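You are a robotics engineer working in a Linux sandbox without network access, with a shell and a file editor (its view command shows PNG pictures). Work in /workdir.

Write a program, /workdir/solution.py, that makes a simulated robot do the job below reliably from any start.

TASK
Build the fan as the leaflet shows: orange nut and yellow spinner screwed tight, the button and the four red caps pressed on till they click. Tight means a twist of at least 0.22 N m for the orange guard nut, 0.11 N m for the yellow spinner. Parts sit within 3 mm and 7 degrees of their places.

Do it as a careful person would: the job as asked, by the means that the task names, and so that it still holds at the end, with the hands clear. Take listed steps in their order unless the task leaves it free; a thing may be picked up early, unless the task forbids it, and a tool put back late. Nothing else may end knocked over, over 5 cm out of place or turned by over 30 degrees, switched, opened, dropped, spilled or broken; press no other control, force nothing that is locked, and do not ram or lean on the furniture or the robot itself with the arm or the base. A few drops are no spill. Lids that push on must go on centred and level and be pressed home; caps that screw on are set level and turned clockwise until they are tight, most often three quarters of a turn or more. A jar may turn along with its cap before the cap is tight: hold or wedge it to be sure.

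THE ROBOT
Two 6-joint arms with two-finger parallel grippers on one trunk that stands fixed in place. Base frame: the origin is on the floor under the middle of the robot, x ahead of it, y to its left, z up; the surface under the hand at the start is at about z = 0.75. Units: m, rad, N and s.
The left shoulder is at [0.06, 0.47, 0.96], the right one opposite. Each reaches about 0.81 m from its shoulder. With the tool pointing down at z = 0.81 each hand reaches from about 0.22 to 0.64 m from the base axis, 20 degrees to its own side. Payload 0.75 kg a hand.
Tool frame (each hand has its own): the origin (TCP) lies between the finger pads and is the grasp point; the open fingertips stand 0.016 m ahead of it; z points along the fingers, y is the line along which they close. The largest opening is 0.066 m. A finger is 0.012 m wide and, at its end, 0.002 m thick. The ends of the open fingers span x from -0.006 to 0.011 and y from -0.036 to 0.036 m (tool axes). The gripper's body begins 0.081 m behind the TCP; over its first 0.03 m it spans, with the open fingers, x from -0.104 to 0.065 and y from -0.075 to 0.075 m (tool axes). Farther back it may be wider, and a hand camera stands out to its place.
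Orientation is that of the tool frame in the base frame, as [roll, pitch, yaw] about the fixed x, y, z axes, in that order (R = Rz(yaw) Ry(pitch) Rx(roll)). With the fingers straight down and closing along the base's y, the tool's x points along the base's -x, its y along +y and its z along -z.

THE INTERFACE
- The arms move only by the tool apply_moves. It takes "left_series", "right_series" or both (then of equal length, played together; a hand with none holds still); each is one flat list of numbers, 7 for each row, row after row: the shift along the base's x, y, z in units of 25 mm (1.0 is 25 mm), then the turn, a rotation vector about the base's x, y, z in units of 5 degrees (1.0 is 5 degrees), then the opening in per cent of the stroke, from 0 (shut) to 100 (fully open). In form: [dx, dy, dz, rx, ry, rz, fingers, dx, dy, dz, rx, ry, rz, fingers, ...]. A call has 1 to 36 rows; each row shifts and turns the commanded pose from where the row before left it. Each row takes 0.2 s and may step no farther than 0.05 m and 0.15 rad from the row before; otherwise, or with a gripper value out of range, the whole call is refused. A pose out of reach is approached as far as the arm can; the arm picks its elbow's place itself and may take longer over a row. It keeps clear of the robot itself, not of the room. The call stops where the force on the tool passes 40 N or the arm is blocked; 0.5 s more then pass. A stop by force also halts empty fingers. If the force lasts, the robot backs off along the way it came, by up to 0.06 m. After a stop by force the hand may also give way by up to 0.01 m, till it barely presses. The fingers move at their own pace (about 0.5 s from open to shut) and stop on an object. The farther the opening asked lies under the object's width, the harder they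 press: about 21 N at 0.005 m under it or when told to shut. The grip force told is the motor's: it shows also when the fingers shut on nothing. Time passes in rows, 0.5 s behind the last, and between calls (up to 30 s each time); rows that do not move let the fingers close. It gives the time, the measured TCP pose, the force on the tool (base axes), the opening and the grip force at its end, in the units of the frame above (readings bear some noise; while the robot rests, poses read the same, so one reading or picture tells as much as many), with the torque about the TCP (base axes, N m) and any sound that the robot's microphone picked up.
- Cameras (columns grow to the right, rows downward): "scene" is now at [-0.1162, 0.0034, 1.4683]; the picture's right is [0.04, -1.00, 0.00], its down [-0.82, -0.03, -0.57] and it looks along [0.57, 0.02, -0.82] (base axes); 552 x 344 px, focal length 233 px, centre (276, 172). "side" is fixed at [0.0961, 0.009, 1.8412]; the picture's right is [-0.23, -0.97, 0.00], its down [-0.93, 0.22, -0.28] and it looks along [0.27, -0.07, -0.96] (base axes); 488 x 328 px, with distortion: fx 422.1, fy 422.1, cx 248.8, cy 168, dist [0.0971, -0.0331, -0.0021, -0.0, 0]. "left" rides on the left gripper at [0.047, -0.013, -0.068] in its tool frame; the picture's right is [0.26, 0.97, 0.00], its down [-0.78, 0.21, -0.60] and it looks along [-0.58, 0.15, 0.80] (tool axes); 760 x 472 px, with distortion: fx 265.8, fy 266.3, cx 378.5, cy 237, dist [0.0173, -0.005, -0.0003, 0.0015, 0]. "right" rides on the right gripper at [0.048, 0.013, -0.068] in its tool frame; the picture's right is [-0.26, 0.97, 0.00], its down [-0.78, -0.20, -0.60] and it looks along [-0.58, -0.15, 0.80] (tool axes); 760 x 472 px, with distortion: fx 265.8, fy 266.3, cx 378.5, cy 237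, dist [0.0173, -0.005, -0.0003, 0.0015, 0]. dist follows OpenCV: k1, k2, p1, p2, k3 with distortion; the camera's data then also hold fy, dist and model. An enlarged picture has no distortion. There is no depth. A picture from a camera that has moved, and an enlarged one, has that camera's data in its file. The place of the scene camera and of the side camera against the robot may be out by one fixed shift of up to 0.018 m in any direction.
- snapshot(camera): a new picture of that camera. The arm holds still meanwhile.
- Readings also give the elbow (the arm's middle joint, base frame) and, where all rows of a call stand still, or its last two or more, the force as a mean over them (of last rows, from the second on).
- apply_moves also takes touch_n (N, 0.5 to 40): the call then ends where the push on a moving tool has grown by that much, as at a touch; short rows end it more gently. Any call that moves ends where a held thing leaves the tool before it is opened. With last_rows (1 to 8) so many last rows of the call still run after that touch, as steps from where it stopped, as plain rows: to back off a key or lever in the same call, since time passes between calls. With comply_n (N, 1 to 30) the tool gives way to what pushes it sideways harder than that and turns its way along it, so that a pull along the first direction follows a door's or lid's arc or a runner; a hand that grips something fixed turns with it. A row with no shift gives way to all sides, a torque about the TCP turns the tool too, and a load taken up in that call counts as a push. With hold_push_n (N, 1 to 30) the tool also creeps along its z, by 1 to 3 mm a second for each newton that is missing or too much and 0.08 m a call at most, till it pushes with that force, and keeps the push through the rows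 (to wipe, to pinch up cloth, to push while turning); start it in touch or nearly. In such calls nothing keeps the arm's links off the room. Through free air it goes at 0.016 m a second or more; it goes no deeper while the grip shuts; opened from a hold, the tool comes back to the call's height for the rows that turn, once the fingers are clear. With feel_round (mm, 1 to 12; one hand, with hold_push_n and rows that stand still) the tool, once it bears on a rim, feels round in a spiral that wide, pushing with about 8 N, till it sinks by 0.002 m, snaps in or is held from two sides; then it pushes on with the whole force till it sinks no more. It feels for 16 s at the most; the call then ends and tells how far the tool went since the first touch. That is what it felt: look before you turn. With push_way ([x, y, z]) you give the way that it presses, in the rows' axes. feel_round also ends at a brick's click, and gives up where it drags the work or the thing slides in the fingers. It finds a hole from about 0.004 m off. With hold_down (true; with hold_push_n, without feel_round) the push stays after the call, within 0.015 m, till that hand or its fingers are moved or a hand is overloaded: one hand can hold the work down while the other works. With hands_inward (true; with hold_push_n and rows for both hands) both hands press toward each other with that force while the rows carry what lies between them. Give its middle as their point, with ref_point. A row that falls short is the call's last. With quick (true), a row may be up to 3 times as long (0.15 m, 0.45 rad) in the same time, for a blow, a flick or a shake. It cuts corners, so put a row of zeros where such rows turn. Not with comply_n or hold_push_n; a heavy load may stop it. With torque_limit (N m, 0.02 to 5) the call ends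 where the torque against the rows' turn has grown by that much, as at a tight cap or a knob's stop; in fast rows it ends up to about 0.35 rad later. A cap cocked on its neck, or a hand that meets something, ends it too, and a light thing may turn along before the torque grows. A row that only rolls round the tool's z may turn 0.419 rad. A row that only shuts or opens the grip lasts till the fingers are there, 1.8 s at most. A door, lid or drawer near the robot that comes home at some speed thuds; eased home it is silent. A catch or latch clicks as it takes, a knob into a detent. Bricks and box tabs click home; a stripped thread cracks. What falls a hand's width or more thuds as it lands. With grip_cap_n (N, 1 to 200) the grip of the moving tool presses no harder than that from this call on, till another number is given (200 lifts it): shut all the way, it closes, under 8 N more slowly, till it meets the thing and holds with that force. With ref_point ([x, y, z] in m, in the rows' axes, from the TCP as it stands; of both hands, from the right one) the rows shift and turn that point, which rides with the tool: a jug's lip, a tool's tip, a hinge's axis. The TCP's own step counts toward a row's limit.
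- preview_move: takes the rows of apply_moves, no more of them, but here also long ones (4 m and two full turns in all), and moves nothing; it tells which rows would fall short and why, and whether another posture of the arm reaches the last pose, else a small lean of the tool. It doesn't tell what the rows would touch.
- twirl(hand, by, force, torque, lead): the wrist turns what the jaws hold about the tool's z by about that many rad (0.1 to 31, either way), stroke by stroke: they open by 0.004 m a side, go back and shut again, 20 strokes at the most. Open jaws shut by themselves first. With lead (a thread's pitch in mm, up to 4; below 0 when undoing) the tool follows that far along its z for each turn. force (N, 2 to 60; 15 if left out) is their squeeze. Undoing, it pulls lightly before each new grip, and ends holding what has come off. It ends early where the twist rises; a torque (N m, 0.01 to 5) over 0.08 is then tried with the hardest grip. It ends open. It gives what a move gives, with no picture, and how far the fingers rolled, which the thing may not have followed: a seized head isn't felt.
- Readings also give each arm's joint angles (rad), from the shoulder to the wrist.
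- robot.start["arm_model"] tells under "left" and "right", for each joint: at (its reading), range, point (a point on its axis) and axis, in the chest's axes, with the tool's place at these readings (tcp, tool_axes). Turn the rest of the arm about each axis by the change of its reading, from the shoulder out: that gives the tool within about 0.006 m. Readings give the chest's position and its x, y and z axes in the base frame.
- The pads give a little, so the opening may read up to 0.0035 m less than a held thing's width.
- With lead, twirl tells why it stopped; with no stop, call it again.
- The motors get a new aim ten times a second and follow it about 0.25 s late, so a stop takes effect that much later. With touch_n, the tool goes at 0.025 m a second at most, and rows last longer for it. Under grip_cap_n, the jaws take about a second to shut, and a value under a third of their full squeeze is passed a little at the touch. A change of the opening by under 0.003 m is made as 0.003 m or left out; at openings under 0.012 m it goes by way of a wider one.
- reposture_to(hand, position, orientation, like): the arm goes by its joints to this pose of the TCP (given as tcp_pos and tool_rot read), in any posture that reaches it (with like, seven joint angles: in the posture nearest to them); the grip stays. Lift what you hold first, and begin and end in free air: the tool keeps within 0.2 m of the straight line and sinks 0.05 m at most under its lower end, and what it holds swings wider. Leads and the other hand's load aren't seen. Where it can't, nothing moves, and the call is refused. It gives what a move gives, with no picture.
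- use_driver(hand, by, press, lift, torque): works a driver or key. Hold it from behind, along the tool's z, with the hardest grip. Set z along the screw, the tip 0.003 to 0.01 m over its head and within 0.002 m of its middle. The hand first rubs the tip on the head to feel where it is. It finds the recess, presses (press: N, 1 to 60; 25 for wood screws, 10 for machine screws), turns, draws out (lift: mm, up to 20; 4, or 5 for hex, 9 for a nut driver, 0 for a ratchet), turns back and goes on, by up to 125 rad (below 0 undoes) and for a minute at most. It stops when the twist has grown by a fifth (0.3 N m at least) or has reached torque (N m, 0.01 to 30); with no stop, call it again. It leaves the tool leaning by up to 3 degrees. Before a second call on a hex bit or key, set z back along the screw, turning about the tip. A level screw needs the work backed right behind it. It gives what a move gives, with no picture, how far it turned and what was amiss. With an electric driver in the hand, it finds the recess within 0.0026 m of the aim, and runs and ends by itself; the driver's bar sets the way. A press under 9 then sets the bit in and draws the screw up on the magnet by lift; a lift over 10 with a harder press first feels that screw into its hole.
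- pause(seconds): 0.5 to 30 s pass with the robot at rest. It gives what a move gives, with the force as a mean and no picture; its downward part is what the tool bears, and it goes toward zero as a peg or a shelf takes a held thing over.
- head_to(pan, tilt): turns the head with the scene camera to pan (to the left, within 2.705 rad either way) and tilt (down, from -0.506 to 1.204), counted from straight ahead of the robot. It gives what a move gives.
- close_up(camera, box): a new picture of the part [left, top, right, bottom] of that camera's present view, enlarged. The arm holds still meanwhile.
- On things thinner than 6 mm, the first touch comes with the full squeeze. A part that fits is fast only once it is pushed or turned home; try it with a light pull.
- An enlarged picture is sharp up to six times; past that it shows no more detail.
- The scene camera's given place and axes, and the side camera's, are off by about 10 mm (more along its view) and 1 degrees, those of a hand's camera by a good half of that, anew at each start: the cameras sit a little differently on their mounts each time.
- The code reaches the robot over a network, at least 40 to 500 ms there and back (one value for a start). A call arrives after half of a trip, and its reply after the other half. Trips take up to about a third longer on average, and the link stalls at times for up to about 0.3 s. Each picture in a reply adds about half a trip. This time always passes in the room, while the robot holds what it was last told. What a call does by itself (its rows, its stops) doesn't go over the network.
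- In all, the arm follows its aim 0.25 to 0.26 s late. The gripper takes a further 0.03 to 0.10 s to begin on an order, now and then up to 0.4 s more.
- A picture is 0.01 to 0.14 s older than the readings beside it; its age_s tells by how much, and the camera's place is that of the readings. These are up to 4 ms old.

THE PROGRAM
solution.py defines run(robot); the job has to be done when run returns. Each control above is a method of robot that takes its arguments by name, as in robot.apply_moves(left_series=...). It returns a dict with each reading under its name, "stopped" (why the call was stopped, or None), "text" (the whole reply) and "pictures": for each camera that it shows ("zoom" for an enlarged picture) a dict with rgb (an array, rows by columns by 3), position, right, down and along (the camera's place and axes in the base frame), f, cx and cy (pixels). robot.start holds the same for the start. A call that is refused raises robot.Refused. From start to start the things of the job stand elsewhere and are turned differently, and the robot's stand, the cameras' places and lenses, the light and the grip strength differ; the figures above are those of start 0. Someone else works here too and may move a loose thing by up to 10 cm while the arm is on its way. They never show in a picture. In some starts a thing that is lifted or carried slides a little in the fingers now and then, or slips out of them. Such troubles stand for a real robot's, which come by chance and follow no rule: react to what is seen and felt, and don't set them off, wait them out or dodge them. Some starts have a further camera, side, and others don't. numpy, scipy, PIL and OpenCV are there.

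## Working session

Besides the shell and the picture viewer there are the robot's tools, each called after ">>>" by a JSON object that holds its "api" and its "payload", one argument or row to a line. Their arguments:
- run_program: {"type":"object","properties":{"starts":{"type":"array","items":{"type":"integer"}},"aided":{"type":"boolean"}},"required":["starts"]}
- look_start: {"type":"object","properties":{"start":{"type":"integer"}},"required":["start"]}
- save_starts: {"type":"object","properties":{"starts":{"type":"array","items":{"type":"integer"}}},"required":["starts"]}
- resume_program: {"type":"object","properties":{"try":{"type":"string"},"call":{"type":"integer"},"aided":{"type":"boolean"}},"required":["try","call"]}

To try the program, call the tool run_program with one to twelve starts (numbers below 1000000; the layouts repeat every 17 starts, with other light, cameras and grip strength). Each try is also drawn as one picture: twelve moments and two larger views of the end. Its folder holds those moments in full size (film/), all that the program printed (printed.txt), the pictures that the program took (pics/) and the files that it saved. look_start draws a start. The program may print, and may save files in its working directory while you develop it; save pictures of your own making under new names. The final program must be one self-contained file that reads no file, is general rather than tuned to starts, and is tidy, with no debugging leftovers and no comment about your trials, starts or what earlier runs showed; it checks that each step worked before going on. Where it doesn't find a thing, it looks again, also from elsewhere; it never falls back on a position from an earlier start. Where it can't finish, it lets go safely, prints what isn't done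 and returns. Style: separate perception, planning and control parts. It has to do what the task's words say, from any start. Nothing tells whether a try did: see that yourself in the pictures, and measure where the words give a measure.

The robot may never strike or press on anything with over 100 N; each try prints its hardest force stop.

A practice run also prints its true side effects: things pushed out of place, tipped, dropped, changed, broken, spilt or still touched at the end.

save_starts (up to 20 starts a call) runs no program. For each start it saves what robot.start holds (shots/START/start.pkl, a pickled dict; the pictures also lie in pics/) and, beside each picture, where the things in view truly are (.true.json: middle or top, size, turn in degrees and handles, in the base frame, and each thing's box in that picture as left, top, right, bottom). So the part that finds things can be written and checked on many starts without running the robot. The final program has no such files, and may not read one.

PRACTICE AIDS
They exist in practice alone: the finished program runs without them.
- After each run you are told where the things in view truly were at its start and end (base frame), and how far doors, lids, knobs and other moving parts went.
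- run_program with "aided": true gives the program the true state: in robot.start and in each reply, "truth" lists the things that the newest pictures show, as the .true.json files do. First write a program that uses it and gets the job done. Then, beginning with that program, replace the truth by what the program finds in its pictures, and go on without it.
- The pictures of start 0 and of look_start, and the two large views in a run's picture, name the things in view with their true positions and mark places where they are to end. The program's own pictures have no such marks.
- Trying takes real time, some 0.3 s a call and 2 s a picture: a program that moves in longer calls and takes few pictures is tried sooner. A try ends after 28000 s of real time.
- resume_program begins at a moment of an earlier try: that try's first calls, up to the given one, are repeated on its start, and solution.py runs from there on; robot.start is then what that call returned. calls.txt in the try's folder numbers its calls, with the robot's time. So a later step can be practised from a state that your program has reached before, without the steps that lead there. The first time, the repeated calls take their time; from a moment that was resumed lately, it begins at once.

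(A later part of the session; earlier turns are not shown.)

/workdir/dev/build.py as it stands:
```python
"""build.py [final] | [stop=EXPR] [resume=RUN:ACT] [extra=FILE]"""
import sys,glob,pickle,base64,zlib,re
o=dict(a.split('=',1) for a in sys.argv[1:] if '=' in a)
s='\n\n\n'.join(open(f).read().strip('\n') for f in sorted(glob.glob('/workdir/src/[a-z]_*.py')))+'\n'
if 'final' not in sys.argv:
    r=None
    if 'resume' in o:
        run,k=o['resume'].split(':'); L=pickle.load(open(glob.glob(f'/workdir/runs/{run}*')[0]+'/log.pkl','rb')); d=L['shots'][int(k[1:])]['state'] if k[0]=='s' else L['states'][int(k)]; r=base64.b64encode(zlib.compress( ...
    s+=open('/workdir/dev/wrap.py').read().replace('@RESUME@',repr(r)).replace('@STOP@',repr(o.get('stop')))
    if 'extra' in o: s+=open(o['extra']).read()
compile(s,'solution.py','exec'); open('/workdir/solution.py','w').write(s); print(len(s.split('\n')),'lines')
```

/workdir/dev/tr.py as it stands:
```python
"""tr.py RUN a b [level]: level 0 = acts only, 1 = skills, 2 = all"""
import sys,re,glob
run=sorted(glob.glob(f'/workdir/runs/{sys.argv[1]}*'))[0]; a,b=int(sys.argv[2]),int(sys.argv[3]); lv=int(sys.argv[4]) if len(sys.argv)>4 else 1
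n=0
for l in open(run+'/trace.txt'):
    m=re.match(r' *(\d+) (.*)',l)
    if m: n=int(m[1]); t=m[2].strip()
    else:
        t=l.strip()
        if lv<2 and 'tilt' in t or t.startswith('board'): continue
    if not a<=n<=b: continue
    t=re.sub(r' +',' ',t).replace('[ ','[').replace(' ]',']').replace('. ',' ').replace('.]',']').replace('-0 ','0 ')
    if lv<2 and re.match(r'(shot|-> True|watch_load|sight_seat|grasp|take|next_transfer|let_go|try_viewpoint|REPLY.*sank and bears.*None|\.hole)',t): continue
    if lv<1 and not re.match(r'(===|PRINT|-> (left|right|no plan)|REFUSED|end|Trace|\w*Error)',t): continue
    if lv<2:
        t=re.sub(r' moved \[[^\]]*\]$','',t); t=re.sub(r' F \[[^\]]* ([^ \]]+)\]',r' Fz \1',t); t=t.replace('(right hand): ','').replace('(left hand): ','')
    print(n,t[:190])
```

```bash
cd /workdir && python dev/build.py 'stop=D.setbacks>=10 or len(D.states)>60' && rm -rf tmp/src_086 && cp -r src tmp/src_086
```

```text
3198 lines
```

>>> {"api": "run_program", "payload": {
  "starts": [150,143,124,155,156,157,158,159,160,161,162,163],
  "aided": true
}}

```text
start 150: the program ran to its end; ended at 1087 s after 694 calls; force stops 0; side effects: none; picture: runs/086_start150/film.png
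truly, at the start (base frame, m): fan foot with motor middle [0.456, 0.111, 0.835], turned -90.0 degrees; rear guard middle [0.498, 0.49, 0.785], turned -170.0 degrees; blue propeller middle [0.453, 0.288, 0.771], turned -164.0 degrees; front guard middle [0.534, -0.271, 0.784], turned -152.0 degrees; black push button middle [0.417, -0.074, 0.766], turned 16.0 degrees; orange guard nut middle [0.582, -0.105, 0.764], turned -153.0 degrees; yellow spinner middle [0.353, -0.067, 0.768], turned 25.0 degrees; red guard cap middle [0.299, -0.149, 0.766], turned 30.0 degrees; red guard cap middle [0.477, -0.12, 0.766], turned -101.0 degrees; red guard cap middle [0.512, -0.111, 0.766], turned 90.0 degrees; red guard cap middle [0.329, -0.263, 0.766], turned -45.0 degrees; fan parts board middle [0.445, 0.11, 0.754], turned -90.0 degrees
truly, at the end (base frame, m): fan foot with motor middle [0.352, 0.112, 0.835], turned -117.0 degrees; rear guard middle [0.378, 0.097, 0.88], turned 153.0 degrees; blue propeller middle [0.378, 0.098, 0.888], turned 166.0 degrees; front guard middle [0.379, 0.098, 0.922], turned -27.0 degrees; black push button middle [0.289, 0.142, 0.788], turned 58.0 degrees; orange guard nut middle [0.378, 0.098, 0.862], turned -145.0 degrees; yellow spinner middle [0.378, 0.098, 0.913], turned -5.0 degrees; red guard cap middle [0.472, 0.129, 0.908], turned -23.0 degrees; red guard cap middle [0.347, 0.191, 0.908], turned -32.0 degrees; red guard cap middle [0.284, 0.066, 0.908], turned 86.0 degrees; red guard cap middle [0.409, 0.004, 0.908], turned -168.0 degrees; clothes peg jaw middle [0.5, -0.579, 0.86], turned to -0.0 degrees (shut 0.0, open 18.0); clothes peg middle [0.511, -0.579, 0.86], turned -89.0 degrees; clothes peg jaw middle [0.538,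 -0.579, 0.86], turned to -0.0 degrees (shut 0.0, open 18.0); clothes peg middle [0.499, -0.668, 0.86], turned -85.0 degrees; clothes peg middle [0.549, -0.579, 0.86], turned -92.0 degrees
truly, parts that move: clothes peg jaw turns from 0 (shut) to 18 (open) degrees: -0 at the start, -0 to -0 on the way, -0 at the end; clothes peg jaw turns from 0 (shut) to 18 (open) degrees: -0 at the start, -0 to -0 on the way, -0 at the end; clothes peg jaw turns from 0 (shut) to 18 (open) degrees: -0 at the start, -0 to -0 on the way, -0 at the end; clothes peg jaw turns from 0 (shut) to 18 (open) degrees: -0 at the start, -0 to -0 on the way, -0 at the end; clothes peg jaw turns from 0 (shut) to 18 (open) degrees: -0 at the start, -0 to -0 on the way, -0 at the end; clothes peg jaw turns from 0 (shut) to 18 (open) degrees: -0 at the start, -0 to -0 on the way, -0 at the end; tumble dryer water tank slides from 0 (shut) to 200 (open) mm: 0 at the start, 0 to 0 on the way, 0 at the end
694 The fan is built.
calls 694 cpu 158 wall 1484

start 143: the program ran to its end; ended at 1498 s after 916 calls; force stops 0; side effects: none; picture: runs/086_start143/film.png
truly, at the start (base frame, m): fan foot with motor middle [0.486, 0.095, 0.835], turned 82.0 degrees; rear guard middle [0.55, 0.41, 0.785], turned -90.0 degrees; blue propeller middle [0.42, 0.265, 0.771], turned -90.0 degrees; front guard middle [0.621, -0.241, 0.784], turned -127.0 degrees; black push button middle [0.466, -0.029, 0.766], turned -123.0 degrees; orange guard nut middle [0.586, -0.041, 0.764], turned -114.0 degrees; yellow spinner middle [0.378, -0.093, 0.768], turned 105.0 degrees; red guard cap middle [0.346, -0.211, 0.766], turned -108.0 degrees; red guard cap middle [0.376, -0.31, 0.758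], turned -5.0 degrees; red guard cap middle [0.47, -0.122, 0.766], turned -161.0 degrees; red guard cap middle [0.437, -0.265, 0.766], turned 79.0 degrees; fan parts board middle [0.495, 0.11, 0.754], turned -90.0 degrees
truly, at the end (base frame, m): fan foot with motor middle [0.421, -0.098, 0.835], turned 33.0 degrees; rear guard middle [0.407, -0.073, 0.88], turned -147.0 degrees; blue propeller middle [0.407, -0.073, 0.888], turned 127.0 degrees; front guard middle [0.407, -0.073, 0.922], turned -148.0 degrees; black push button middle [0.461, -0.157, 0.788], turned -135.0 degrees; orange guard nut middle [0.407, -0.073, 0.862], turned 166.0 degrees; yellow spinner middle [0.407, -0.073, 0.913], turned -160.0 degrees; red guard cap middle [0.386, -0.17, 0.908], turned -159.0 degrees; red guard cap middle [0.429, 0.024, 0.908], turned 153.0 degrees; red guard cap middle [0.311, -0.052, 0.908], turned -111.0 degrees; red guard cap middle [0.504, -0.094, 0.908], turned -129.0 degrees; clothes peg jaw middle [0.55, -0.579, 0.86], turned to -0.0 degrees (shut 0.0, open 18.0); clothes peg middle [0.561, -0.579, 0.86], turned -89.0 degrees; clothes peg middle [0.549, -0.668, 0.86], turned -85.0 degrees; clothes peg jaw middle [0.588, -0.579, 0.86], turned to -0.0 degrees (shut 0.0, open 18.0); clothes peg middle [0.599, -0.579, 0.86], turned -92.0 degrees
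truly, parts that move: clothes peg jaw turns from 0 (shut) to 18 (open) degrees: -0 at the start, -0 to -0 on the way, -0 at the end; clothes peg jaw turns from 0 (shut) to 18 (open) degrees: -0 at the start, -0 to -0 on the way, -0 at the end; clothes peg jaw turns from 0 (shut) to 18 (open) degrees: -0 at the start, -0 to -0 on the way, -0 at the end; tumble dryer water tank slides from 0 (shut) to 200 (open) mm: 0 at the start, 0 to 0 on the way, 0 at the end; clothes peg jaw turns from 0 (shut) to 18 (open) degrees: -0 at the start, -0 to -0 on the way, -0 at the end; clothes peg jaw turns from 0 (shut) to 18 (open) degrees: -0 at the start, -0 to -0 on the way, -0 at the end; clothes peg jaw turns from 0 (shut) to 18 (open) degrees: -0 at the start, -0 to -0 on the way, -0 at the end; clothes peg jaw turns from 0 (shut) to 18 (open) degrees: -0 at the start, -0 to -0 on the way, -0 at the end
244 Setback: the nut is not where it was.
916 The fan is built.
calls 916 cpu 696 wall 2589

start 124: the program ran to its end; ended at 2120 s after 1243 calls; force stops 0; side effects: none; picture: runs/086_start124/film.png
truly, at the start (base frame, m): fan foot with motor middle [0.53, 0.046, 0.835], turned -88.0 degrees; rear guard middle [0.6, 0.36, 0.785], turned -90.0 degrees; blue propeller middle [0.47, 0.215, 0.771], turned -90.0 degrees; front guard middle [0.6, -0.24, 0.785], turned -90.0 degrees; black push button middle [0.412, -0.086, 0.766], turned 163.0 degrees; orange guard nut middle [0.67, -0.108, 0.764], turned 105.0 degrees; yellow spinner middle [0.572, -0.115, 0.768], turned -73.0 degrees; red guard cap middle [0.396, -0.299, 0.766], turned 127.0 degrees; red guard cap middle [0.439, -0.306, 0.766], turned 59.0 degrees; red guard cap middle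 [0.486, -0.261, 0.766], turned -147.0 degrees; red guard cap middle [0.474, -0.204, 0.766], turned 80.0 degrees; fan parts board middle [0.545, 0.06, 0.754], turned -90.0 degrees
truly, at the end (base frame, m): fan foot with motor middle [0.469, -0.079, 0.835], turned 157.0 degrees; rear guard middle [0.455, -0.106, 0.88], turned 157.0 degrees; blue propeller middle [0.603, 0.117, 0.771], turned -15.0 degrees; front guard middle [0.609, -0.394, 0.783], turned -63.0 degrees; black push button middle [0.496, -0.014, 0.788], turned -5.0 degrees; orange guard nut middle [0.456, -0.106, 0.862], turned -175.0 degrees; yellow spinner middle [0.426, 0.108, 0.768], turned -28.0 degrees; red guard cap middle [0.395, -0.297, 0.766], turned 127.0 degrees; red guard cap middle [0.438, -0.304, 0.766], turned 59.0 degrees; red guard cap middle [0.485, -0.259, 0.766], turned -147.0 degrees; red guard cap middle [0.428, -0.254, 0.766], turned 80.0 degrees; fan parts board middle [0.545, 0.062, 0.754], turned -90.0 degrees; desk fan leaflet middle [0.871, 0.011, 0.883], turned -78.0 degrees; clothes peg middle [0.611, -0.629, 0.86], turned -89.0 degrees; clothes peg jaw middle [0.639, -0.629, 0.86], turned to -0.0 degrees (shut 0.0, open 18.0); clothes peg middle [0.649, -0.629, 0.86], turned -92.0 degrees
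truly, parts that move: clothes peg jaw turns from 0 (shut) to 18 (open) degrees: -0 at the start, -0 to -0 on the way, -0 at the end; clothes peg jaw turns from 0 (shut) to 18 (open) degrees: -0 at the start, -0 to -0 on the way, -0 at the end; clothes peg jaw turns from 0 (shut) to 18 (open) degrees: -0 at the start, -0 to -0 on the way, -0 at the end; clothes peg jaw turns from 0 (shut) to 18 (open) degrees: -0 at the start, -0 to -0 on the way, -0 at the end; tumble dryer water tank slides from 0 (shut) to 200 (open) mm: 0 at the start, 0 to 0 on the way, 0 at the end; clothes peg jaw turns from 0 (shut) to 18 (open) degrees: -0 at the start, -0 to -0 on the way, -0 at the end; clothes peg jaw turns from 0 (shut) to 18 (open) degrees: -0 at the start, -0 to -0 on the way, -0 at the end
283 Setback: the fan is not where it was.
587 Setback: the propeller does not go onto its seat.
689 Setback: the propeller does not go onto its seat.
791 Setback: the propeller cannot be brought to its seat as it lies in the hand.
877 Setback: the propeller does not go onto its seat.
1026 Setback: the propeller does not go onto its seat.
1132 Setback: the propeller cannot be brought to its seat as it lies in the hand.
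1181 Setback: the propeller cannot be brought to its seat as it lies in the hand.
1234 Setback: the propeller cannot be brought to its seat as it lies in the hand.
1243 Setback: the left arm stopped: stopped in row 22 (left hand): the held thing left the tool; the commanded pose is now the measured one.
halted
calls 1243 cpu 360 wall 2359

start 155: the program ran to its end; ended at 1233 s after 807 calls; force stops 0; side effects: none; picture: runs/086_start155/film.png
truly, at the start (base frame, m): fan foot with motor middle [0.506, 0.161, 0.835], turned -90.0 degrees; rear guard middle [0.55, 0.46, 0.785], turned -90.0 degrees; blue propeller middle [0.42, 0.315, 0.771], turned -90.0 degrees; front guard middle [0.573, -0.183, 0.785], turned 72.0 degrees; black push button middle [0.328, -0.122, 0.762], turned -11.0 degrees; orange guard nut middle [0.554, -0.015, 0.764], turned 88.0 degrees; yellow spinner middle [0.451, -0.019, 0.768], turned 38.0 degrees; red guard cap middle [0.368, 0.051, 0.766], turned 97.0 degrees; red guard cap middle [0.354, -0.255, 0.759], turned -13.0 degrees; red guard cap middle [0.422, -0.144, 0.766], turned 178.0 degrees; red guard cap middle [0.428, -0.237, 0.766], turned -65.0 degrees; fan parts board middle [0.495, 0.16, 0.754], turned -90.0 degrees
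truly, at the end (base frame, m): fan foot with motor middle [0.403, 0.151, 0.835], turned -151.0 degrees; rear guard middle [0.415, 0.124, 0.88], turned -151.0 degrees; blue propeller middle [0.416, 0.124, 0.888], turned 126.0 degrees; front guard middle [0.415, 0.124, 0.922], turned 29.0 degrees; black push button middle [0.368, 0.212, 0.788], turned 40.0 degrees; orange guard nut middle [0.416, 0.124, 0.862], turned -58.0 degrees; yellow spinner middle [0.416, 0.124, 0.913], turned 28.0 degrees; red guard cap middle [0.32, 0.152, 0.908], turned 133.0 degrees; red guard cap middle [0.443, 0.219, 0.908], turned -120.0 degrees; red guard cap middle [0.388, 0.029, 0.908], turned 141.0 degrees; red guard cap middle [0.511, 0.097, 0.908], turned -96.0 degrees; clothes peg jaw middle [0.55, -0.529, 0.86], turned to -0.0 degrees (shut 0.0, open 18.0); clothes peg middle [0.561, -0.529, 0.86], turned -89.0 degrees; clothes peg middle [0.549, -0.618, 0.86], turned -85.0 degrees; clothes peg jaw middle [0.588, -0.529, 0.86], turned to -0.0 degrees (shut 0.0, open 18.0); clothes peg middle [0.599, -0.529, 0.86], turned -92.0 degrees
truly, parts that move: clothes peg jaw turns from 0 (shut) to 18 (open) degrees: -0 at the start, -0 to -0 on the way, -0 at the end; clothes peg jaw turns from 0 (shut) to 18 (open) degrees: -0 at the start, -0 to -0 on the way, -0 at the end; clothes peg jaw turns from 0 (shut) to 18 (open) degrees: -0 at the start, -0 to -0 on the way, -0 at the end; clothes peg jaw turns from 0 (shut) to 18 (open) degrees: -0 at the start, -0 to -0 on the way, -0 at the end; clothes peg jaw turns from 0 (shut) to 18 (open) degrees: -0 at the start, -0 to -0 on the way, -0 at the end; tumble dryer water tank slides from 0 (shut) to 200 (open) mm: 0 at the start,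 0 to 0 on the way, 0 at the end
807 The fan is built.
calls 807 cpu 317 wall 2071

start 156: the program ran to its end; ended at 1230 s after 706 calls; force stops 0; side effects: none; picture: runs/086_start156/film.png
truly, at the start (base frame, m): fan foot with motor middle [0.504, 0.065, 0.835], turned -90.0 degrees; rear guard middle [0.548, 0.363, 0.785], turned -90.0 degrees; blue propeller middle [0.418, 0.218, 0.771], turned -90.0 degrees; front guard middle [0.572, -0.278, 0.785], turned 94.0 degrees; black push button middle [0.355, 0.096, 0.766], turned -53.0 degrees; orange guard nut middle [0.626, -0.086, 0.764], turned -125.0 degrees; yellow spinner middle [0.375, -0.058, 0.768], turned -64.0 degrees; red guard cap middle [0.329, -0.35, 0.759], turned -158.0 degrees; red guard cap middle [0.355, -0.191, 0.766], turned -153.0 degrees; red guard cap middle [0.441, -0.319, 0.766], turned 178.0 degrees; red guard cap middle [0.398, -0.313, 0.766], turned 8.0 degrees; fan parts board middle [0.494, 0.063, 0.754], turned -90.0 degrees
truly, at the end (base frame, m): fan foot with motor middle [0.384, -0.023, 0.835], turned -136.0 degrees; rear guard middle [0.403, -0.046, 0.88], turned 133.0 degrees; blue propeller middle [0.404, -0.045, 0.888], turned -41.0 degrees; front guard middle [0.403, -0.046, 0.922], turned 43.0 degrees; black push button middle [0.334, 0.026, 0.788], turned -166.0 degrees; orange guard nut middle [0.403, -0.045, 0.862], turned -120.0 degrees; yellow spinner middle [0.403, -0.045, 0.913], turned -169.0 degrees; red guard cap middle [0.502, -0.048, 0.908], turned 64.0 degrees; red guard cap middle [0.406, 0.053, 0.908], turned -143.0 degrees; red guard cap middle [0.304, -0.043, 0.908], turned 169.0 degrees; red guard cap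 middle [0.401, -0.145, 0.908], turned 67.0 degrees; clothes peg jaw middle [0.55, -0.629, 0.86], turned to -0.0 degrees (shut 0.0, open 18.0); clothes peg middle [0.561, -0.629, 0.86], turned -89.0 degrees; clothes peg jaw middle [0.588, -0.629, 0.86], turned to -0.0 degrees (shut 0.0, open 18.0); clothes peg middle [0.599, -0.629, 0.86], turned -92.0 degrees; clothes peg jaw middle [0.582, -0.715, 0.86], turned to -0.0 degrees (shut 0.0, open 18.0)
truly, parts that move: clothes peg jaw turns from 0 (shut) to 18 (open) degrees: -0 at the start, -0 to -0 on the way, -0 at the end; clothes peg jaw turns from 0 (shut) to 18 (open) degrees: -0 at the start, -0 to -0 on the way, -0 at the end; clothes peg jaw turns from 0 (shut) to 18 (open) degrees: -0 at the start, -0 to -0 on the way, -0 at the end; clothes peg jaw turns from 0 (shut) to 18 (open) degrees: -0 at the start, -0 to -0 on the way, -0 at the end; tumble dryer water tank slides from 0 (shut) to 200 (open) mm: 0 at the start, 0 to 0 on the way, 0 at the end; clothes peg jaw turns from 0 (shut) to 18 (open) degrees: -0 at the start, -0 to -0 on the way, -0 at the end; clothes peg jaw turns from 0 (shut) to 18 (open) degrees: -0 at the start, -0 to -0 on the way, -0 at the end
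706 The fan is built.
calls 706 cpu 257 wall 1976

start 157: the program ran to its end; ended at 1273 s after 876 calls; force stops 0; side effects: none; picture: runs/086_start157/film.png
truly, at the start (base frame, m): fan foot with motor middle [0.537, 0.087, 0.835], turned 96.0 degrees; rear guard middle [0.496, 0.5, 0.785], turned -175.0 degrees; blue propeller middle [0.37, 0.265, 0.771], turned -90.0 degrees; front guard middle [0.51, -0.21, 0.785], turned 144.0 degrees; black push button middle [0.282, -0.081, 0.763], turned 0.0 degrees; orange guard nut middle [0.543, -0.03, 0.764], turned -18.0 degrees; yellow spinner middle [0.306, 0.034, 0.768], turned 176.0 degrees; red guard cap middle [0.359, 0.158, 0.766], turned -150.0 degrees; red guard cap middle [0.306, -0.304, 0.758], turned -12.0 degrees; red guard cap middle [0.324, -0.145, 0.766], turned -147.0 degrees; red guard cap middle [0.35, -0.323, 0.759], turned -161.0 degrees; fan parts board middle [0.445, 0.11, 0.754], turned -90.0 degrees
truly, at the end (base frame, m): fan foot with motor middle [0.374, 0.046, 0.835], turned 30.0 degrees; rear guard middle [0.36, 0.072, 0.88], turned 121.0 degrees; blue propeller middle [0.36, 0.072, 0.888], turned -157.0 degrees; front guard middle [0.36, 0.071, 0.922], turned -149.0 degrees; black push button middle [0.411, -0.015, 0.788], turned -137.0 degrees; orange guard nut middle [0.36, 0.072, 0.862], turned -66.0 degrees; yellow spinner middle [0.36, 0.072, 0.913], turned 167.0 degrees; red guard cap middle [0.456, 0.048, 0.908], turned 1.0 degrees; red guard cap middle [0.336, -0.024, 0.908], turned -41.0 degrees; red guard cap middle [0.384, 0.168, 0.908], turned 149.0 degrees; red guard cap middle [0.264, 0.096, 0.908], turned 21.0 degrees; clothes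 peg jaw middle [0.5, -0.579, 0.86], turned to -0.0 degrees (shut 0.0, open 18.0); clothes peg middle [0.511, -0.579, 0.86], turned -89.0 degrees; clothes peg jaw middle [0.539, -0.579, 0.86], turned to -0.0 degrees (shut 0.0, open 18.0); clothes peg middle [0.499, -0.668, 0.86], turned -85.0 degrees; clothes peg middle [0.549, -0.579, 0.86], turned -92.0 degrees
truly, parts that move: clothes peg jaw turns from 0 (shut) to 18 (open) degrees: -0 at the start, -0 to -0 on the way, -0 at the end; clothes peg jaw turns from 0 (shut) to 18 (open) degrees: -0 at the start, -0 to -0 on the way, -0 at the end; clothes peg jaw turns from 0 (shut) to 18 (open) degrees: -0 at the start, -0 to -0 on the way, -0 at the end; clothes peg jaw turns from 0 (shut) to 18 (open) degrees: -0 at the start, -0 to -0 on the way, -0 at the end; clothes peg jaw turns from 0 (shut) to 18 (open) degrees: -0 at the start, -0 to -0 on the way, -0 at the end; clothes peg jaw turns from 0 (shut) to 18 (open) degrees: -0 at the start, -0 to -0 on the way, -0 at the end; clothes peg jaw turns from 0 (shut) to 18 (open) degrees: -0 at the start, -0 to -0 on the way, -0 at the end; tumble dryer water tank slides from 0 (shut) to 200 (open) mm: 0 at the start, 0 to 0 on the way, 0 at the end
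683 Setback: the cap cannot be brought to its seat as it lies in the hand.
876 The fan is built.
calls 876 cpu 267 wall 2025

start 158: the program ran to its end; ended at 1794 s after 1147 calls; force stops 0; side effects: none; picture: runs/086_start158/film.png
truly, at the start (base frame, m): fan foot with motor middle [0.53, 0.045, 0.835], turned -88.0 degrees; rear guard middle [0.6, 0.36, 0.785], turned -90.0 degrees; blue propeller middle [0.47, 0.215, 0.771], turned -90.0 degrees; front guard middle [0.6, -0.24, 0.785], turned -90.0 degrees; black push button middle [0.412, -0.086, 0.766], turned 163.0 degrees; orange guard nut middle [0.67, -0.108, 0.764], turned 105.0 degrees; yellow spinner middle [0.572, -0.115, 0.768], turned -73.0 degrees; red guard cap middle [0.396, -0.299, 0.766], turned 127.0 degrees; red guard cap middle [0.439, -0.306, 0.766], turned 59.0 degrees; red guard cap middle [0.486, -0.261, 0.766], turned -147.0 degrees; red guard cap middle [0.474, -0.204, 0.766], turned 80.0 degrees; fan parts board middle [0.545, 0.06, 0.754], turned -90.0 degrees
truly, at the end (base frame, m): fan foot with motor middle [0.447, -0.101, 0.835], turned -48.0 degrees; rear guard middle [0.47, -0.082, 0.88], turned -49.0 degrees; blue propeller middle [0.47, -0.082, 0.888], turned -21.0 degrees; front guard middle [0.47, -0.082, 0.922], turned -49.0 degrees; black push button middle [0.395, -0.149, 0.788], turned 148.0 degrees; orange guard nut middle [0.47, -0.082, 0.862], turned 134.0 degrees; yellow spinner middle [0.47, -0.082, 0.913], turned 43.0 degrees; red guard cap middle [0.476, 0.016, 0.908], turned 33.0 degrees; red guard cap middle [0.464, -0.181, 0.908], turned 129.0 degrees; red guard cap middle [0.569, -0.088, 0.908], turned 60.0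 degrees; red guard cap middle [0.371, -0.076, 0.908], turned -18.0 degrees; clothes peg middle [0.611, -0.629, 0.86], turned -89.0 degrees; clothes peg jaw middle [0.638, -0.629, 0.86], turned to -0.0 degrees (shut 0.0, open 18.0); clothes peg middle [0.599, -0.718, 0.86], turned -85.0 degrees; clothes peg middle [0.649, -0.629, 0.86], turned -92.0 degrees
truly, parts that move: clothes peg jaw turns from 0 (shut) to 18 (open) degrees: -0 at the start, -0 to -0 on the way, -0 at the end; clothes peg jaw turns from 0 (shut) to 18 (open) degrees: -0 at the start, -0 to -0 on the way, -0 at the end; clothes peg jaw turns from 0 (shut) to 18 (open) degrees: -0 at the start, -0 to -0 on the way, -0 at the end; clothes peg jaw turns from 0 (shut) to 18 (open) degrees: -0 at the start, -0 to -0 on the way, -0 at the end; tumble dryer water tank slides from 0 (shut) to 200 (open) mm: 0 at the start, 0 to 0 on the way, 0 at the end; clothes peg jaw turns from 0 (shut) to 18 (open) degrees: -0 at the start, -0 to -0 on the way, -0 at the end
476 Setback: the fingers shut to 0 mm on the propeller.
518 Setback: the propeller cannot be brought to its seat as it lies in the hand.
528 Setback: the propeller does not show in the hand.
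781 Setback: the right arm stopped: stopped in row 4 (right hand): the held thing left the tool; the commanded pose is now the measured one.
821 Setback: the front guard is not on its seat.
993 Setback: the right arm stopped: out of reach.
1147 The fan is built.
calls 1147 cpu 306 wall 2092

start 159: the program ran to its end; ended at 1048 s after 712 calls; force stops 0; side effects: none; picture: runs/086_start159/film.png
truly, at the start (base frame, m): fan foot with motor middle [0.456, -0.039, 0.835], turned -90.0 degrees; rear guard middle [0.544, 0.177, 0.785], turned 1.0 degrees; blue propeller middle [0.37, 0.115, 0.771], turned -90.0 degrees; front guard middle [0.473, -0.449, 0.785], turned -76.0 degrees; black push button middle [0.296, -0.074, 0.766], turned 90.0 degrees; orange guard nut middle [0.515, -0.185, 0.764], turned -90.0 degrees; yellow spinner middle [0.3, -0.12, 0.768], turned 160.0 degrees; red guard cap middle [0.302, -0.23, 0.766], turned -114.0 degrees; red guard cap middle [0.424, -0.306, 0.766], turned -49.0 degrees; red guard cap middle [0.306, -0.434, 0.766], turned 41.0 degrees; red guard cap middle [0.315, -0.476, 0.759], turned -70.0 degrees; fan parts board middle [0.445, -0.04, 0.754], turned -90.0 degrees
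truly, at the end (base frame, m): fan foot with motor middle [0.337, -0.054, 0.835], turned -117.0 degrees; rear guard middle [0.362, -0.069, 0.879], turned -117.0 degrees; blue propeller middle [0.362, -0.068, 0.888], turned -46.0 degrees; front guard middle [0.362, -0.068, 0.922], turned -27.0 degrees; black push button middle [0.274, -0.024, 0.786], turned 122.0 degrees; orange guard nut middle [0.362, -0.068, 0.862], turned -66.0 degrees; yellow spinner middle [0.361, -0.068, 0.913], turned 160.0 degrees; red guard cap middle [0.331, 0.026, 0.906], turned -108.0 degrees; red guard cap middle [0.267, -0.099, 0.906], turned -33.0 degrees; red guard cap middle [0.392, -0.163, 0.908], turned 142.0 degrees; red guard cap middle [0.456, -0.038, 0.908], turned 117.0 degrees; clothes peg jaw middle [0.5, -0.729, 0.86], turned to -0.0 degrees (shut 0.0, open 18.0); clothes peg middle [0.511, -0.729, 0.86], turned -89.0 degrees; clothes peg jaw middle [0.538, -0.729, 0.86], turned to -0.0 degrees (shut 0.0, open 18.0); clothes peg middle [0.549, -0.729, 0.86], turned -92.0 degrees; clothes peg jaw middle [0.583, -0.73, 0.86], turned to -0.0 degrees (shut 0.0, open 18.0)
truly, parts that move: clothes peg jaw turns from 0 (shut) to 18 (open) degrees: -0 at the start, -0 to -0 on the way, -0 at the end; clothes peg jaw turns from 0 (shut) to 18 (open) degrees: -0 at the start, -0 to -0 on the way, -0 at the end; clothes peg jaw turns from 0 (shut) to 18 (open) degrees: -0 at the start, -0 to -0 on the way, -0 at the end; tumble dryer water tank slides from 0 (shut) to 200 (open) mm: 0 at the start, 0 to 0 on the way, 0 at the end
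712 The fan is built.
calls 712 cpu 161 wall 1476

start 160: the program ran to its end; ended at 1336 s after 873 calls; force stops 0; side effects: none; picture: runs/086_start160/film.png
truly, at the start (base frame, m): fan foot with motor middle [0.486, 0.095, 0.835], turned 82.0 degrees; rear guard middle [0.55, 0.41, 0.785], turned -90.0 degrees; blue propeller middle [0.42, 0.265, 0.771], turned -90.0 degrees; front guard middle [0.621, -0.241, 0.784], turned -127.0 degrees; black push button middle [0.466, -0.029, 0.766], turned -123.0 degrees; orange guard nut middle [0.586, -0.041, 0.764], turned -114.0 degrees; yellow spinner middle [0.378, -0.093, 0.768], turned 105.0 degrees; red guard cap middle [0.346, -0.211, 0.766], turned -108.0 degrees; red guard cap middle [0.376, -0.31, 0.758], turned -5.0 degrees; red guard cap middle [0.47, -0.122, 0.766], turned -161.0 degrees; red guard cap middle [0.437, -0.265, 0.766], turned 79.0 degrees; fan parts board middle [0.495, 0.11, 0.754], turned -90.0 degrees
truly, at the end (base frame, m): fan foot with motor middle [0.424, 0.034, 0.835], turned -13.0 degrees; rear guard middle [0.432, 0.063, 0.88], turned 166.0 degrees; blue propeller middle [0.431, 0.063, 0.888], turned 163.0 degrees; front guard middle [0.431, 0.062, 0.922], turned -104.0 degrees; black push button middle [0.409, -0.035, 0.788], turned 123.0 degrees; orange guard nut middle [0.432, 0.063, 0.862], turned 157.0 degrees; yellow spinner middle [0.432, 0.063, 0.913], turned 25.0 degrees; red guard cap middle [0.516, 0.114, 0.908], turned 108.0 degrees; red guard cap middle [0.347, 0.011, 0.908], turned -134.0 degrees; red guard cap middle [0.38, 0.147, 0.908], turned -141.0 degrees; red guard cap middle [0.483, -0.022, 0.908], turned -15.0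 degrees; clothes peg jaw middle [0.55, -0.579, 0.86], turned to -0.0 degrees (shut 0.0, open 18.0); clothes peg middle [0.561, -0.579, 0.86], turned -89.0 degrees; clothes peg jaw middle [0.588, -0.579, 0.86], turned to -0.0 degrees (shut 0.0, open 18.0); clothes peg middle [0.599, -0.579, 0.86], turned -92.0 degrees; clothes peg jaw middle [0.582, -0.665, 0.86], turned to -0.0 degrees (shut 0.0, open 18.0)
truly, parts that move: clothes peg jaw turns from 0 (shut) to 18 (open) degrees: -0 at the start, -0 to -0 on the way, -0 at the end; clothes peg jaw turns from 0 (shut) to 18 (open) degrees: -0 at the start, -0 to -0 on the way, -0 at the end; clothes peg jaw turns from 0 (shut) to 18 (open) degrees: -0 at the start, -0 to -0 on the way, -0 at the end; clothes peg jaw turns from 0 (shut) to 18 (open) degrees: -0 at the start, -0 to -0 on the way, -0 at the end; clothes peg jaw turns from 0 (shut) to 18 (open) degrees: -0 at the start, -0 to -0 on the way, -0 at the end; clothes peg jaw turns from 0 (shut) to 18 (open) degrees: -0 at the start, -0 to -0 on the way, -0 at the end; tumble dryer water tank slides from 0 (shut) to 200 (open) mm: 0 at the start, 0 to 0 on the way, 0 at the end; clothes peg jaw turns from 0 (shut) to 18 (open) degrees: -0 at the start, -0 to -0 on the way, -0 at the end
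227 Setback: the rear guard has slipped out of the fingers.
228 Setback: the left arm stopped: stopped in row 1 (left hand): the held thing left the tool; the commanded pose is now the measured one.
446 Setback: the propeller is not where it was.
873 The fan is built.
calls 873 cpu 363 wall 2080

start 161: the program ran to its end; ended at 1412 s after 970 calls; force stops 0; side effects: none; picture: runs/086_start161/film.png
truly, at the start (base frame, m): fan foot with motor middle [0.555, 0.012, 0.835], turned -90.0 degrees; rear guard middle [0.599, 0.362, 0.785], turned 86.0 degrees; blue propeller middle [0.47, 0.165, 0.771], turned -90.0 degrees; front guard middle [0.636, -0.345, 0.785], turned 18.0 degrees; black push button middle [0.497, -0.133, 0.766], turned 62.0 degrees; orange guard nut middle [0.615, -0.135, 0.764], turned -90.0 degrees; yellow spinner middle [0.431, -0.159, 0.768], turned 33.0 degrees; red guard cap middle [0.563, -0.173, 0.766], turned 161.0 degrees; red guard cap middle [0.409, -0.264, 0.766], turned -122.0 degrees; red guard cap middle [0.401, -0.23, 0.766], turned -170.0 degrees; red guard cap middle [0.464, -0.384, 0.766], turned 78.0 degrees; fan parts board middle [0.545, 0.01, 0.754], turned -90.0 degrees
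truly, at the end (base frame, m): fan foot with motor middle [0.467, -0.08, 0.835], turned -179.0 degrees; rear guard middle [0.467, -0.11, 0.88], turned -89.0 degrees; blue propeller middle [0.466, -0.109, 0.888], turned -30.0 degrees; front guard middle [0.467, -0.111, 0.922], turned 91.0 degrees; black push button middle [0.465, -0.01, 0.788], turned -64.0 degrees; orange guard nut middle [0.466, -0.11, 0.862], turned 73.0 degrees; yellow spinner middle [0.466, -0.11, 0.913], turned -69.0 degrees; red guard cap middle [0.398, -0.181, 0.908], turned -141.0 degrees; red guard cap middle [0.538, -0.18, 0.908], turned 100.0 degrees; red guard cap middle [0.536, -0.04, 0.908], turned 136.0 degrees; red guard cap middle [0.396, -0.041, 0.908], turned -157.0 degrees; clothes peg jaw middle [0.6, -0.679, 0.86], turned to -0.0 degrees (shut 0.0, open 18.0); clothes peg middle [0.611, -0.679, 0.86], turned -89.0 degrees; clothes peg jaw middle [0.639, -0.679, 0.86], turned to -0.0 degrees (shut 0.0, open 18.0)
truly, parts that move: clothes peg jaw turns from 0 (shut) to 18 (open) degrees: -0 at the start, -0 to -0 on the way, -0 at the end; clothes peg jaw turns from 0 (shut) to 18 (open) degrees: -0 at the start, -0 to -0 on the way, -0 at the end; clothes peg jaw turns from 0 (shut) to 18 (open) degrees: -0 at the start, -0 to -0 on the way, -0 at the end; clothes peg jaw turns from 0 (shut) to 18 (open) degrees: -0 at the start, -0 to -0 on the way, -0 at the end; tumble dryer water tank slides from 0 (shut) to 200 (open) mm: 0 at the start, 0 to 0 on the way, 0 at the end
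177 Setback: the nut is not where it was.
816 Setback: the cap cannot be brought to its seat as it lies in the hand.
859 Setback: the cap cannot be brought to its seat as it lies in the hand.
907 Setback: the cap cannot be brought to its seat as it lies in the hand.
970 The fan is built.
calls 970 cpu 273 wall 1786

start 162: the program ran to its end; ended at 1081 s after 707 calls; force stops 0; side effects: none; picture: runs/086_start162/film.png
truly, at the start (base frame, m): fan foot with motor middle [0.456, -0.039, 0.835], turned -90.0 degrees; rear guard middle [0.5, 0.26, 0.785], turned -90.0 degrees; blue propeller middle [0.37, 0.115, 0.771], turned -90.0 degrees; front guard middle [0.564, -0.386, 0.785], turned 29.0 degrees; black push button middle [0.292, -0.006, 0.766], turned -169.0 degrees; orange guard nut middle [0.586, -0.182, 0.764], turned 124.0 degrees; yellow spinner middle [0.294, -0.114, 0.768], turned -51.0 degrees; red guard cap middle [0.295, -0.411, 0.766], turned 100.0 degrees; red guard cap middle [0.38, -0.399, 0.766], turned 116.0 degrees; red guard cap middle [0.395, -0.482, 0.759], turned -45.0 degrees; red guard cap middle [0.339, -0.426, 0.766], turned -139.0 degrees; fan parts board middle [0.445, -0.04, 0.754], turned -90.0 degrees; desk fan leaflet middle [0.764, 0.003, 0.883], turned -92.0 degrees
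truly, at the end (base frame, m): fan foot with motor middle [0.306, -0.024, 0.834], turned -103.0 degrees; rear guard middle [0.333, -0.032, 0.879], turned -14.0 degrees; blue propeller middle [0.333, -0.032, 0.888], turned 31.0 degrees; front guard middle [0.505, -0.23, 0.785], turned -52.0 degrees; black push button middle [0.239, -0.009, 0.785], turned -123.0 degrees; orange guard nut middle [0.334, -0.032, 0.862], turned -156.0 degrees; yellow spinner middle [0.333, -0.032, 0.913], turned -28.0 degrees; red guard cap middle [0.281, 0.053, 0.906], turned 21.0 degrees; red guard cap middle [0.384, -0.116, 0.909], turned -142.0 degrees; red guard cap middle [0.248, -0.083, 0.905], turned 2.0 degrees; red guard cap middle [0.417, 0.02, 0.91], turned 64.0 degrees; clothes peg jaw middle [0.5, -0.729, 0.86], turned to -0.0 degrees (shut 0.0, open 18.0); clothes peg middle [0.511, -0.729, 0.86], turned -89.0 degrees; clothes peg jaw middle [0.538, -0.729, 0.86], turned to -0.0 degrees (shut 0.0, open 18.0); clothes peg middle [0.549, -0.729, 0.86], turned -92.0 degrees; clothes peg jaw middle [0.583, -0.73, 0.86], turned to -0.0 degrees (shut 0.0, open 18.0)
truly, parts that move: clothes peg jaw turns from 0 (shut) to 18 (open) degrees: -0 at the start, -0 to -0 on the way, -0 at the end; clothes peg jaw turns from 0 (shut) to 18 (open) degrees: -0 at the start, -0 to -0 on the way, -0 at the end; clothes peg jaw turns from 0 (shut) to 18 (open) degrees: -0 at the start, -0 to -0 on the way, -0 at the end; clothes peg jaw turns from 0 (shut) to 18 (open) degrees: -0 at the start, -0 to -0 on the way, -0 at the end; clothes peg jaw turns from 0 (shut) to 18 (open) degrees: -0 at the start, -0 to -0 on the way, -0 at the end; tumble dryer water tank slides from 0 (shut) to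 200 (open) mm: 0 at the start, 0 to 0 on the way, 0 at the end
707 The fan is built.
calls 707 cpu 142 wall 1413

start 163: the program ran to its end; ended at 1373 s after 910 calls; force stops 0; side effects: none; picture: runs/086_start163/film.png
truly, at the start (base frame, m): fan foot with motor middle [0.506, 0.111, 0.835], turned -90.0 degrees; rear guard middle [0.55, 0.41, 0.785], turned -90.0 degrees; blue propeller middle [0.373, 0.34, 0.771], turned 178.0 degrees; front guard middle [0.609, -0.223, 0.785], turned -73.0 degrees; black push button middle [0.343, 0.067, 0.766], turned -127.0 degrees; orange guard nut middle [0.595, -0.046, 0.764], turned -45.0 degrees; yellow spinner middle [0.342, -0.088, 0.768], turned -134.0 degrees; red guard cap middle [0.443, -0.089, 0.766], turned -66.0 degrees; red guard cap middle [0.366, -0.184, 0.766], turned 38.0 degrees; red guard cap middle [0.418, -0.182, 0.766], turned -7.0 degrees; red guard cap middle [0.41, -0.282, 0.766], turned 75.0 degrees; fan parts board middle [0.495, 0.11, 0.754], turned -90.0 degrees
truly, at the end (base frame, m): fan foot with motor middle [0.392, -0.07, 0.834], turned -80.0 degrees; rear guard middle [0.42, -0.066, 0.879], turned -81.0 degrees; blue propeller middle [0.42, -0.066, 0.888], turned -118.0 degrees; front guard middle [0.419, -0.067, 0.922], turned 9.0 degrees; black push button middle [0.323, -0.083, 0.786], turned -165.0 degrees; orange guard nut middle [0.421, -0.066, 0.862], turned 13.0 degrees; yellow spinner middle [0.42, -0.066, 0.913], turned -94.0 degrees; red guard cap middle [0.361, -0.146, 0.906], turned -43.0 degrees; red guard cap middle [0.478, 0.014, 0.908], turned -35.0 degrees; red guard cap middle [0.339, -0.008, 0.906], turned -112.0 degrees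; red guard cap middle [0.499, -0.125, 0.908], turned -171.0 degrees; clothes peg jaw middle [0.55, -0.579, 0.86], turned to -0.0 degrees (shut 0.0, open 18.0); clothes peg middle [0.561, -0.579, 0.86], turned -89.0 degrees; clothes peg middle [0.549, -0.668, 0.86], turned -85.0 degrees; clothes peg jaw middle [0.588, -0.579, 0.86], turned to -0.0 degrees (shut 0.0, open 18.0); clothes peg middle [0.599, -0.579, 0.86], turned -92.0 degrees
truly, parts that move: clothes peg jaw turns from 0 (shut) to 18 (open) degrees: -0 at the start, -0 to -0 on the way, -0 at the end; clothes peg jaw turns from 0 (shut) to 18 (open) degrees: -0 at the start, -0 to -0 on the way, -0 at the end; clothes peg jaw turns from 0 (shut) to 18 (open) degrees: -0 at the start, -0 to -0 on the way, -0 at the end; clothes peg jaw turns from 0 (shut) to 18 (open) degrees: -0 at the start, -0 to -0 on the way, -0 at the end; tumble dryer water tank slides from 0 (shut) to 200 (open) mm: 0 at the start, 0 to 0 on the way, 0 at the end; clothes peg jaw turns from 0 (shut) to 18 (open) degrees: -0 at the start, -0 to -0 on the way, -0 at the end
861 Setback: the cap is not where it was.
910 The fan is built.
calls 910 cpu 392 wall 2183
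```

```bash
cd /workdir && cp tmp/solution_084.py solution.py && python dev/tr.py 086_start162 1 800 0 | cut -c1-170 | grep -v "===" ; n=$(grep -n "right front guard\|left front guard" runs/086_start162/trace.txt | head -3 | cut -c1-60); echo "$n"
```

```text
60 -> right button [291 -7.3 757.2] tilt 0.1 yaw -0.0 err [-1 -1.3 -0.3] tilt 0 tilt -8 cost 0.1 step 0 (83s)
98 -> right spinner [292.5 -115.4 757.2] tilt 0.1 yaw 0.0 err [-1.5 -1.4 -0.3] tilt 0 tilt 0 cost 0.2 to [425 -275 757] (4s)
128 -> right foot [485 -42.2 757.3] tilt 0.9 yaw 179.6 err [-0.9 -4 0.1] tilt 0 tilt 15 cost 0.3 to [387 -80.3 757]
156 -> left rear guard [500.4 258.4 757.3] tilt 0.1 yaw -0.1 err [0.3 -1.7 -0.3] tilt 0 yaw -90.0 tilt 15 cost 0.6 step 1
195 -> right nut [584.1 -184 756.6] tilt 0.7 yaw 0.0 err [-1.9 -2 -0.3] tilt 0 tilt 15 cost 0.2 step 2
362 -> left propeller [370.1 113.6 757] tilt 0.2 yaw -2.1 err [0.1 -1.4 0] tilt 0 tilt 28 cost 1.1 step 3 (11s)
399 -> right spinner [424.2 -274 755.9] tilt 0.3 yaw -32.2 err [-1.9 -3 -1.6] tilt 0 tilt 0 cost 0.0 step 4
506 -> right front guard [561.2 -388 753.8] tilt 3.7 yaw 29.3 err [-1.3 -3.1 -2.2] tilt 4 yaw 29.0 tilt 0 cost 0.7 step 5
542 -> right cap [391 -482.1 750.6] tilt 0.0 yaw 0.0 err [-4 -0.1 0.6] tilt 0 tilt -8 cost 0.1 step 6
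579 -> right cap [376.7 -399.9 757.3] tilt 0.1 yaw -0.0 err [-3.3 -0.9 0.3] tilt 0 tilt -8 cost 0.1 step 7
616 -> right cap [335.9 -426.7 757.2] tilt 0.1 yaw 0.0 err [-3.2 -0.7 0.2] tilt 0 tilt -15 cost 0.6 step 8
664 -> right cap [292 -411.7 757.2] tilt 0.2 yaw -0.0 err [-3 -0.7 0.2] tilt 0 tilt -15 cost 0.4 step 9
707 PRINT The fan is built.
707 end cpu 142 wall 1413
494: 506  -> right front guard [ 561.2 -388.   753.8] tilt 3
495: 506 take right front guard [ 561.2 -388.   753.8] tilt 
496: 506   grasp right front guard [ 561.2 -388.   753.8] ti
```

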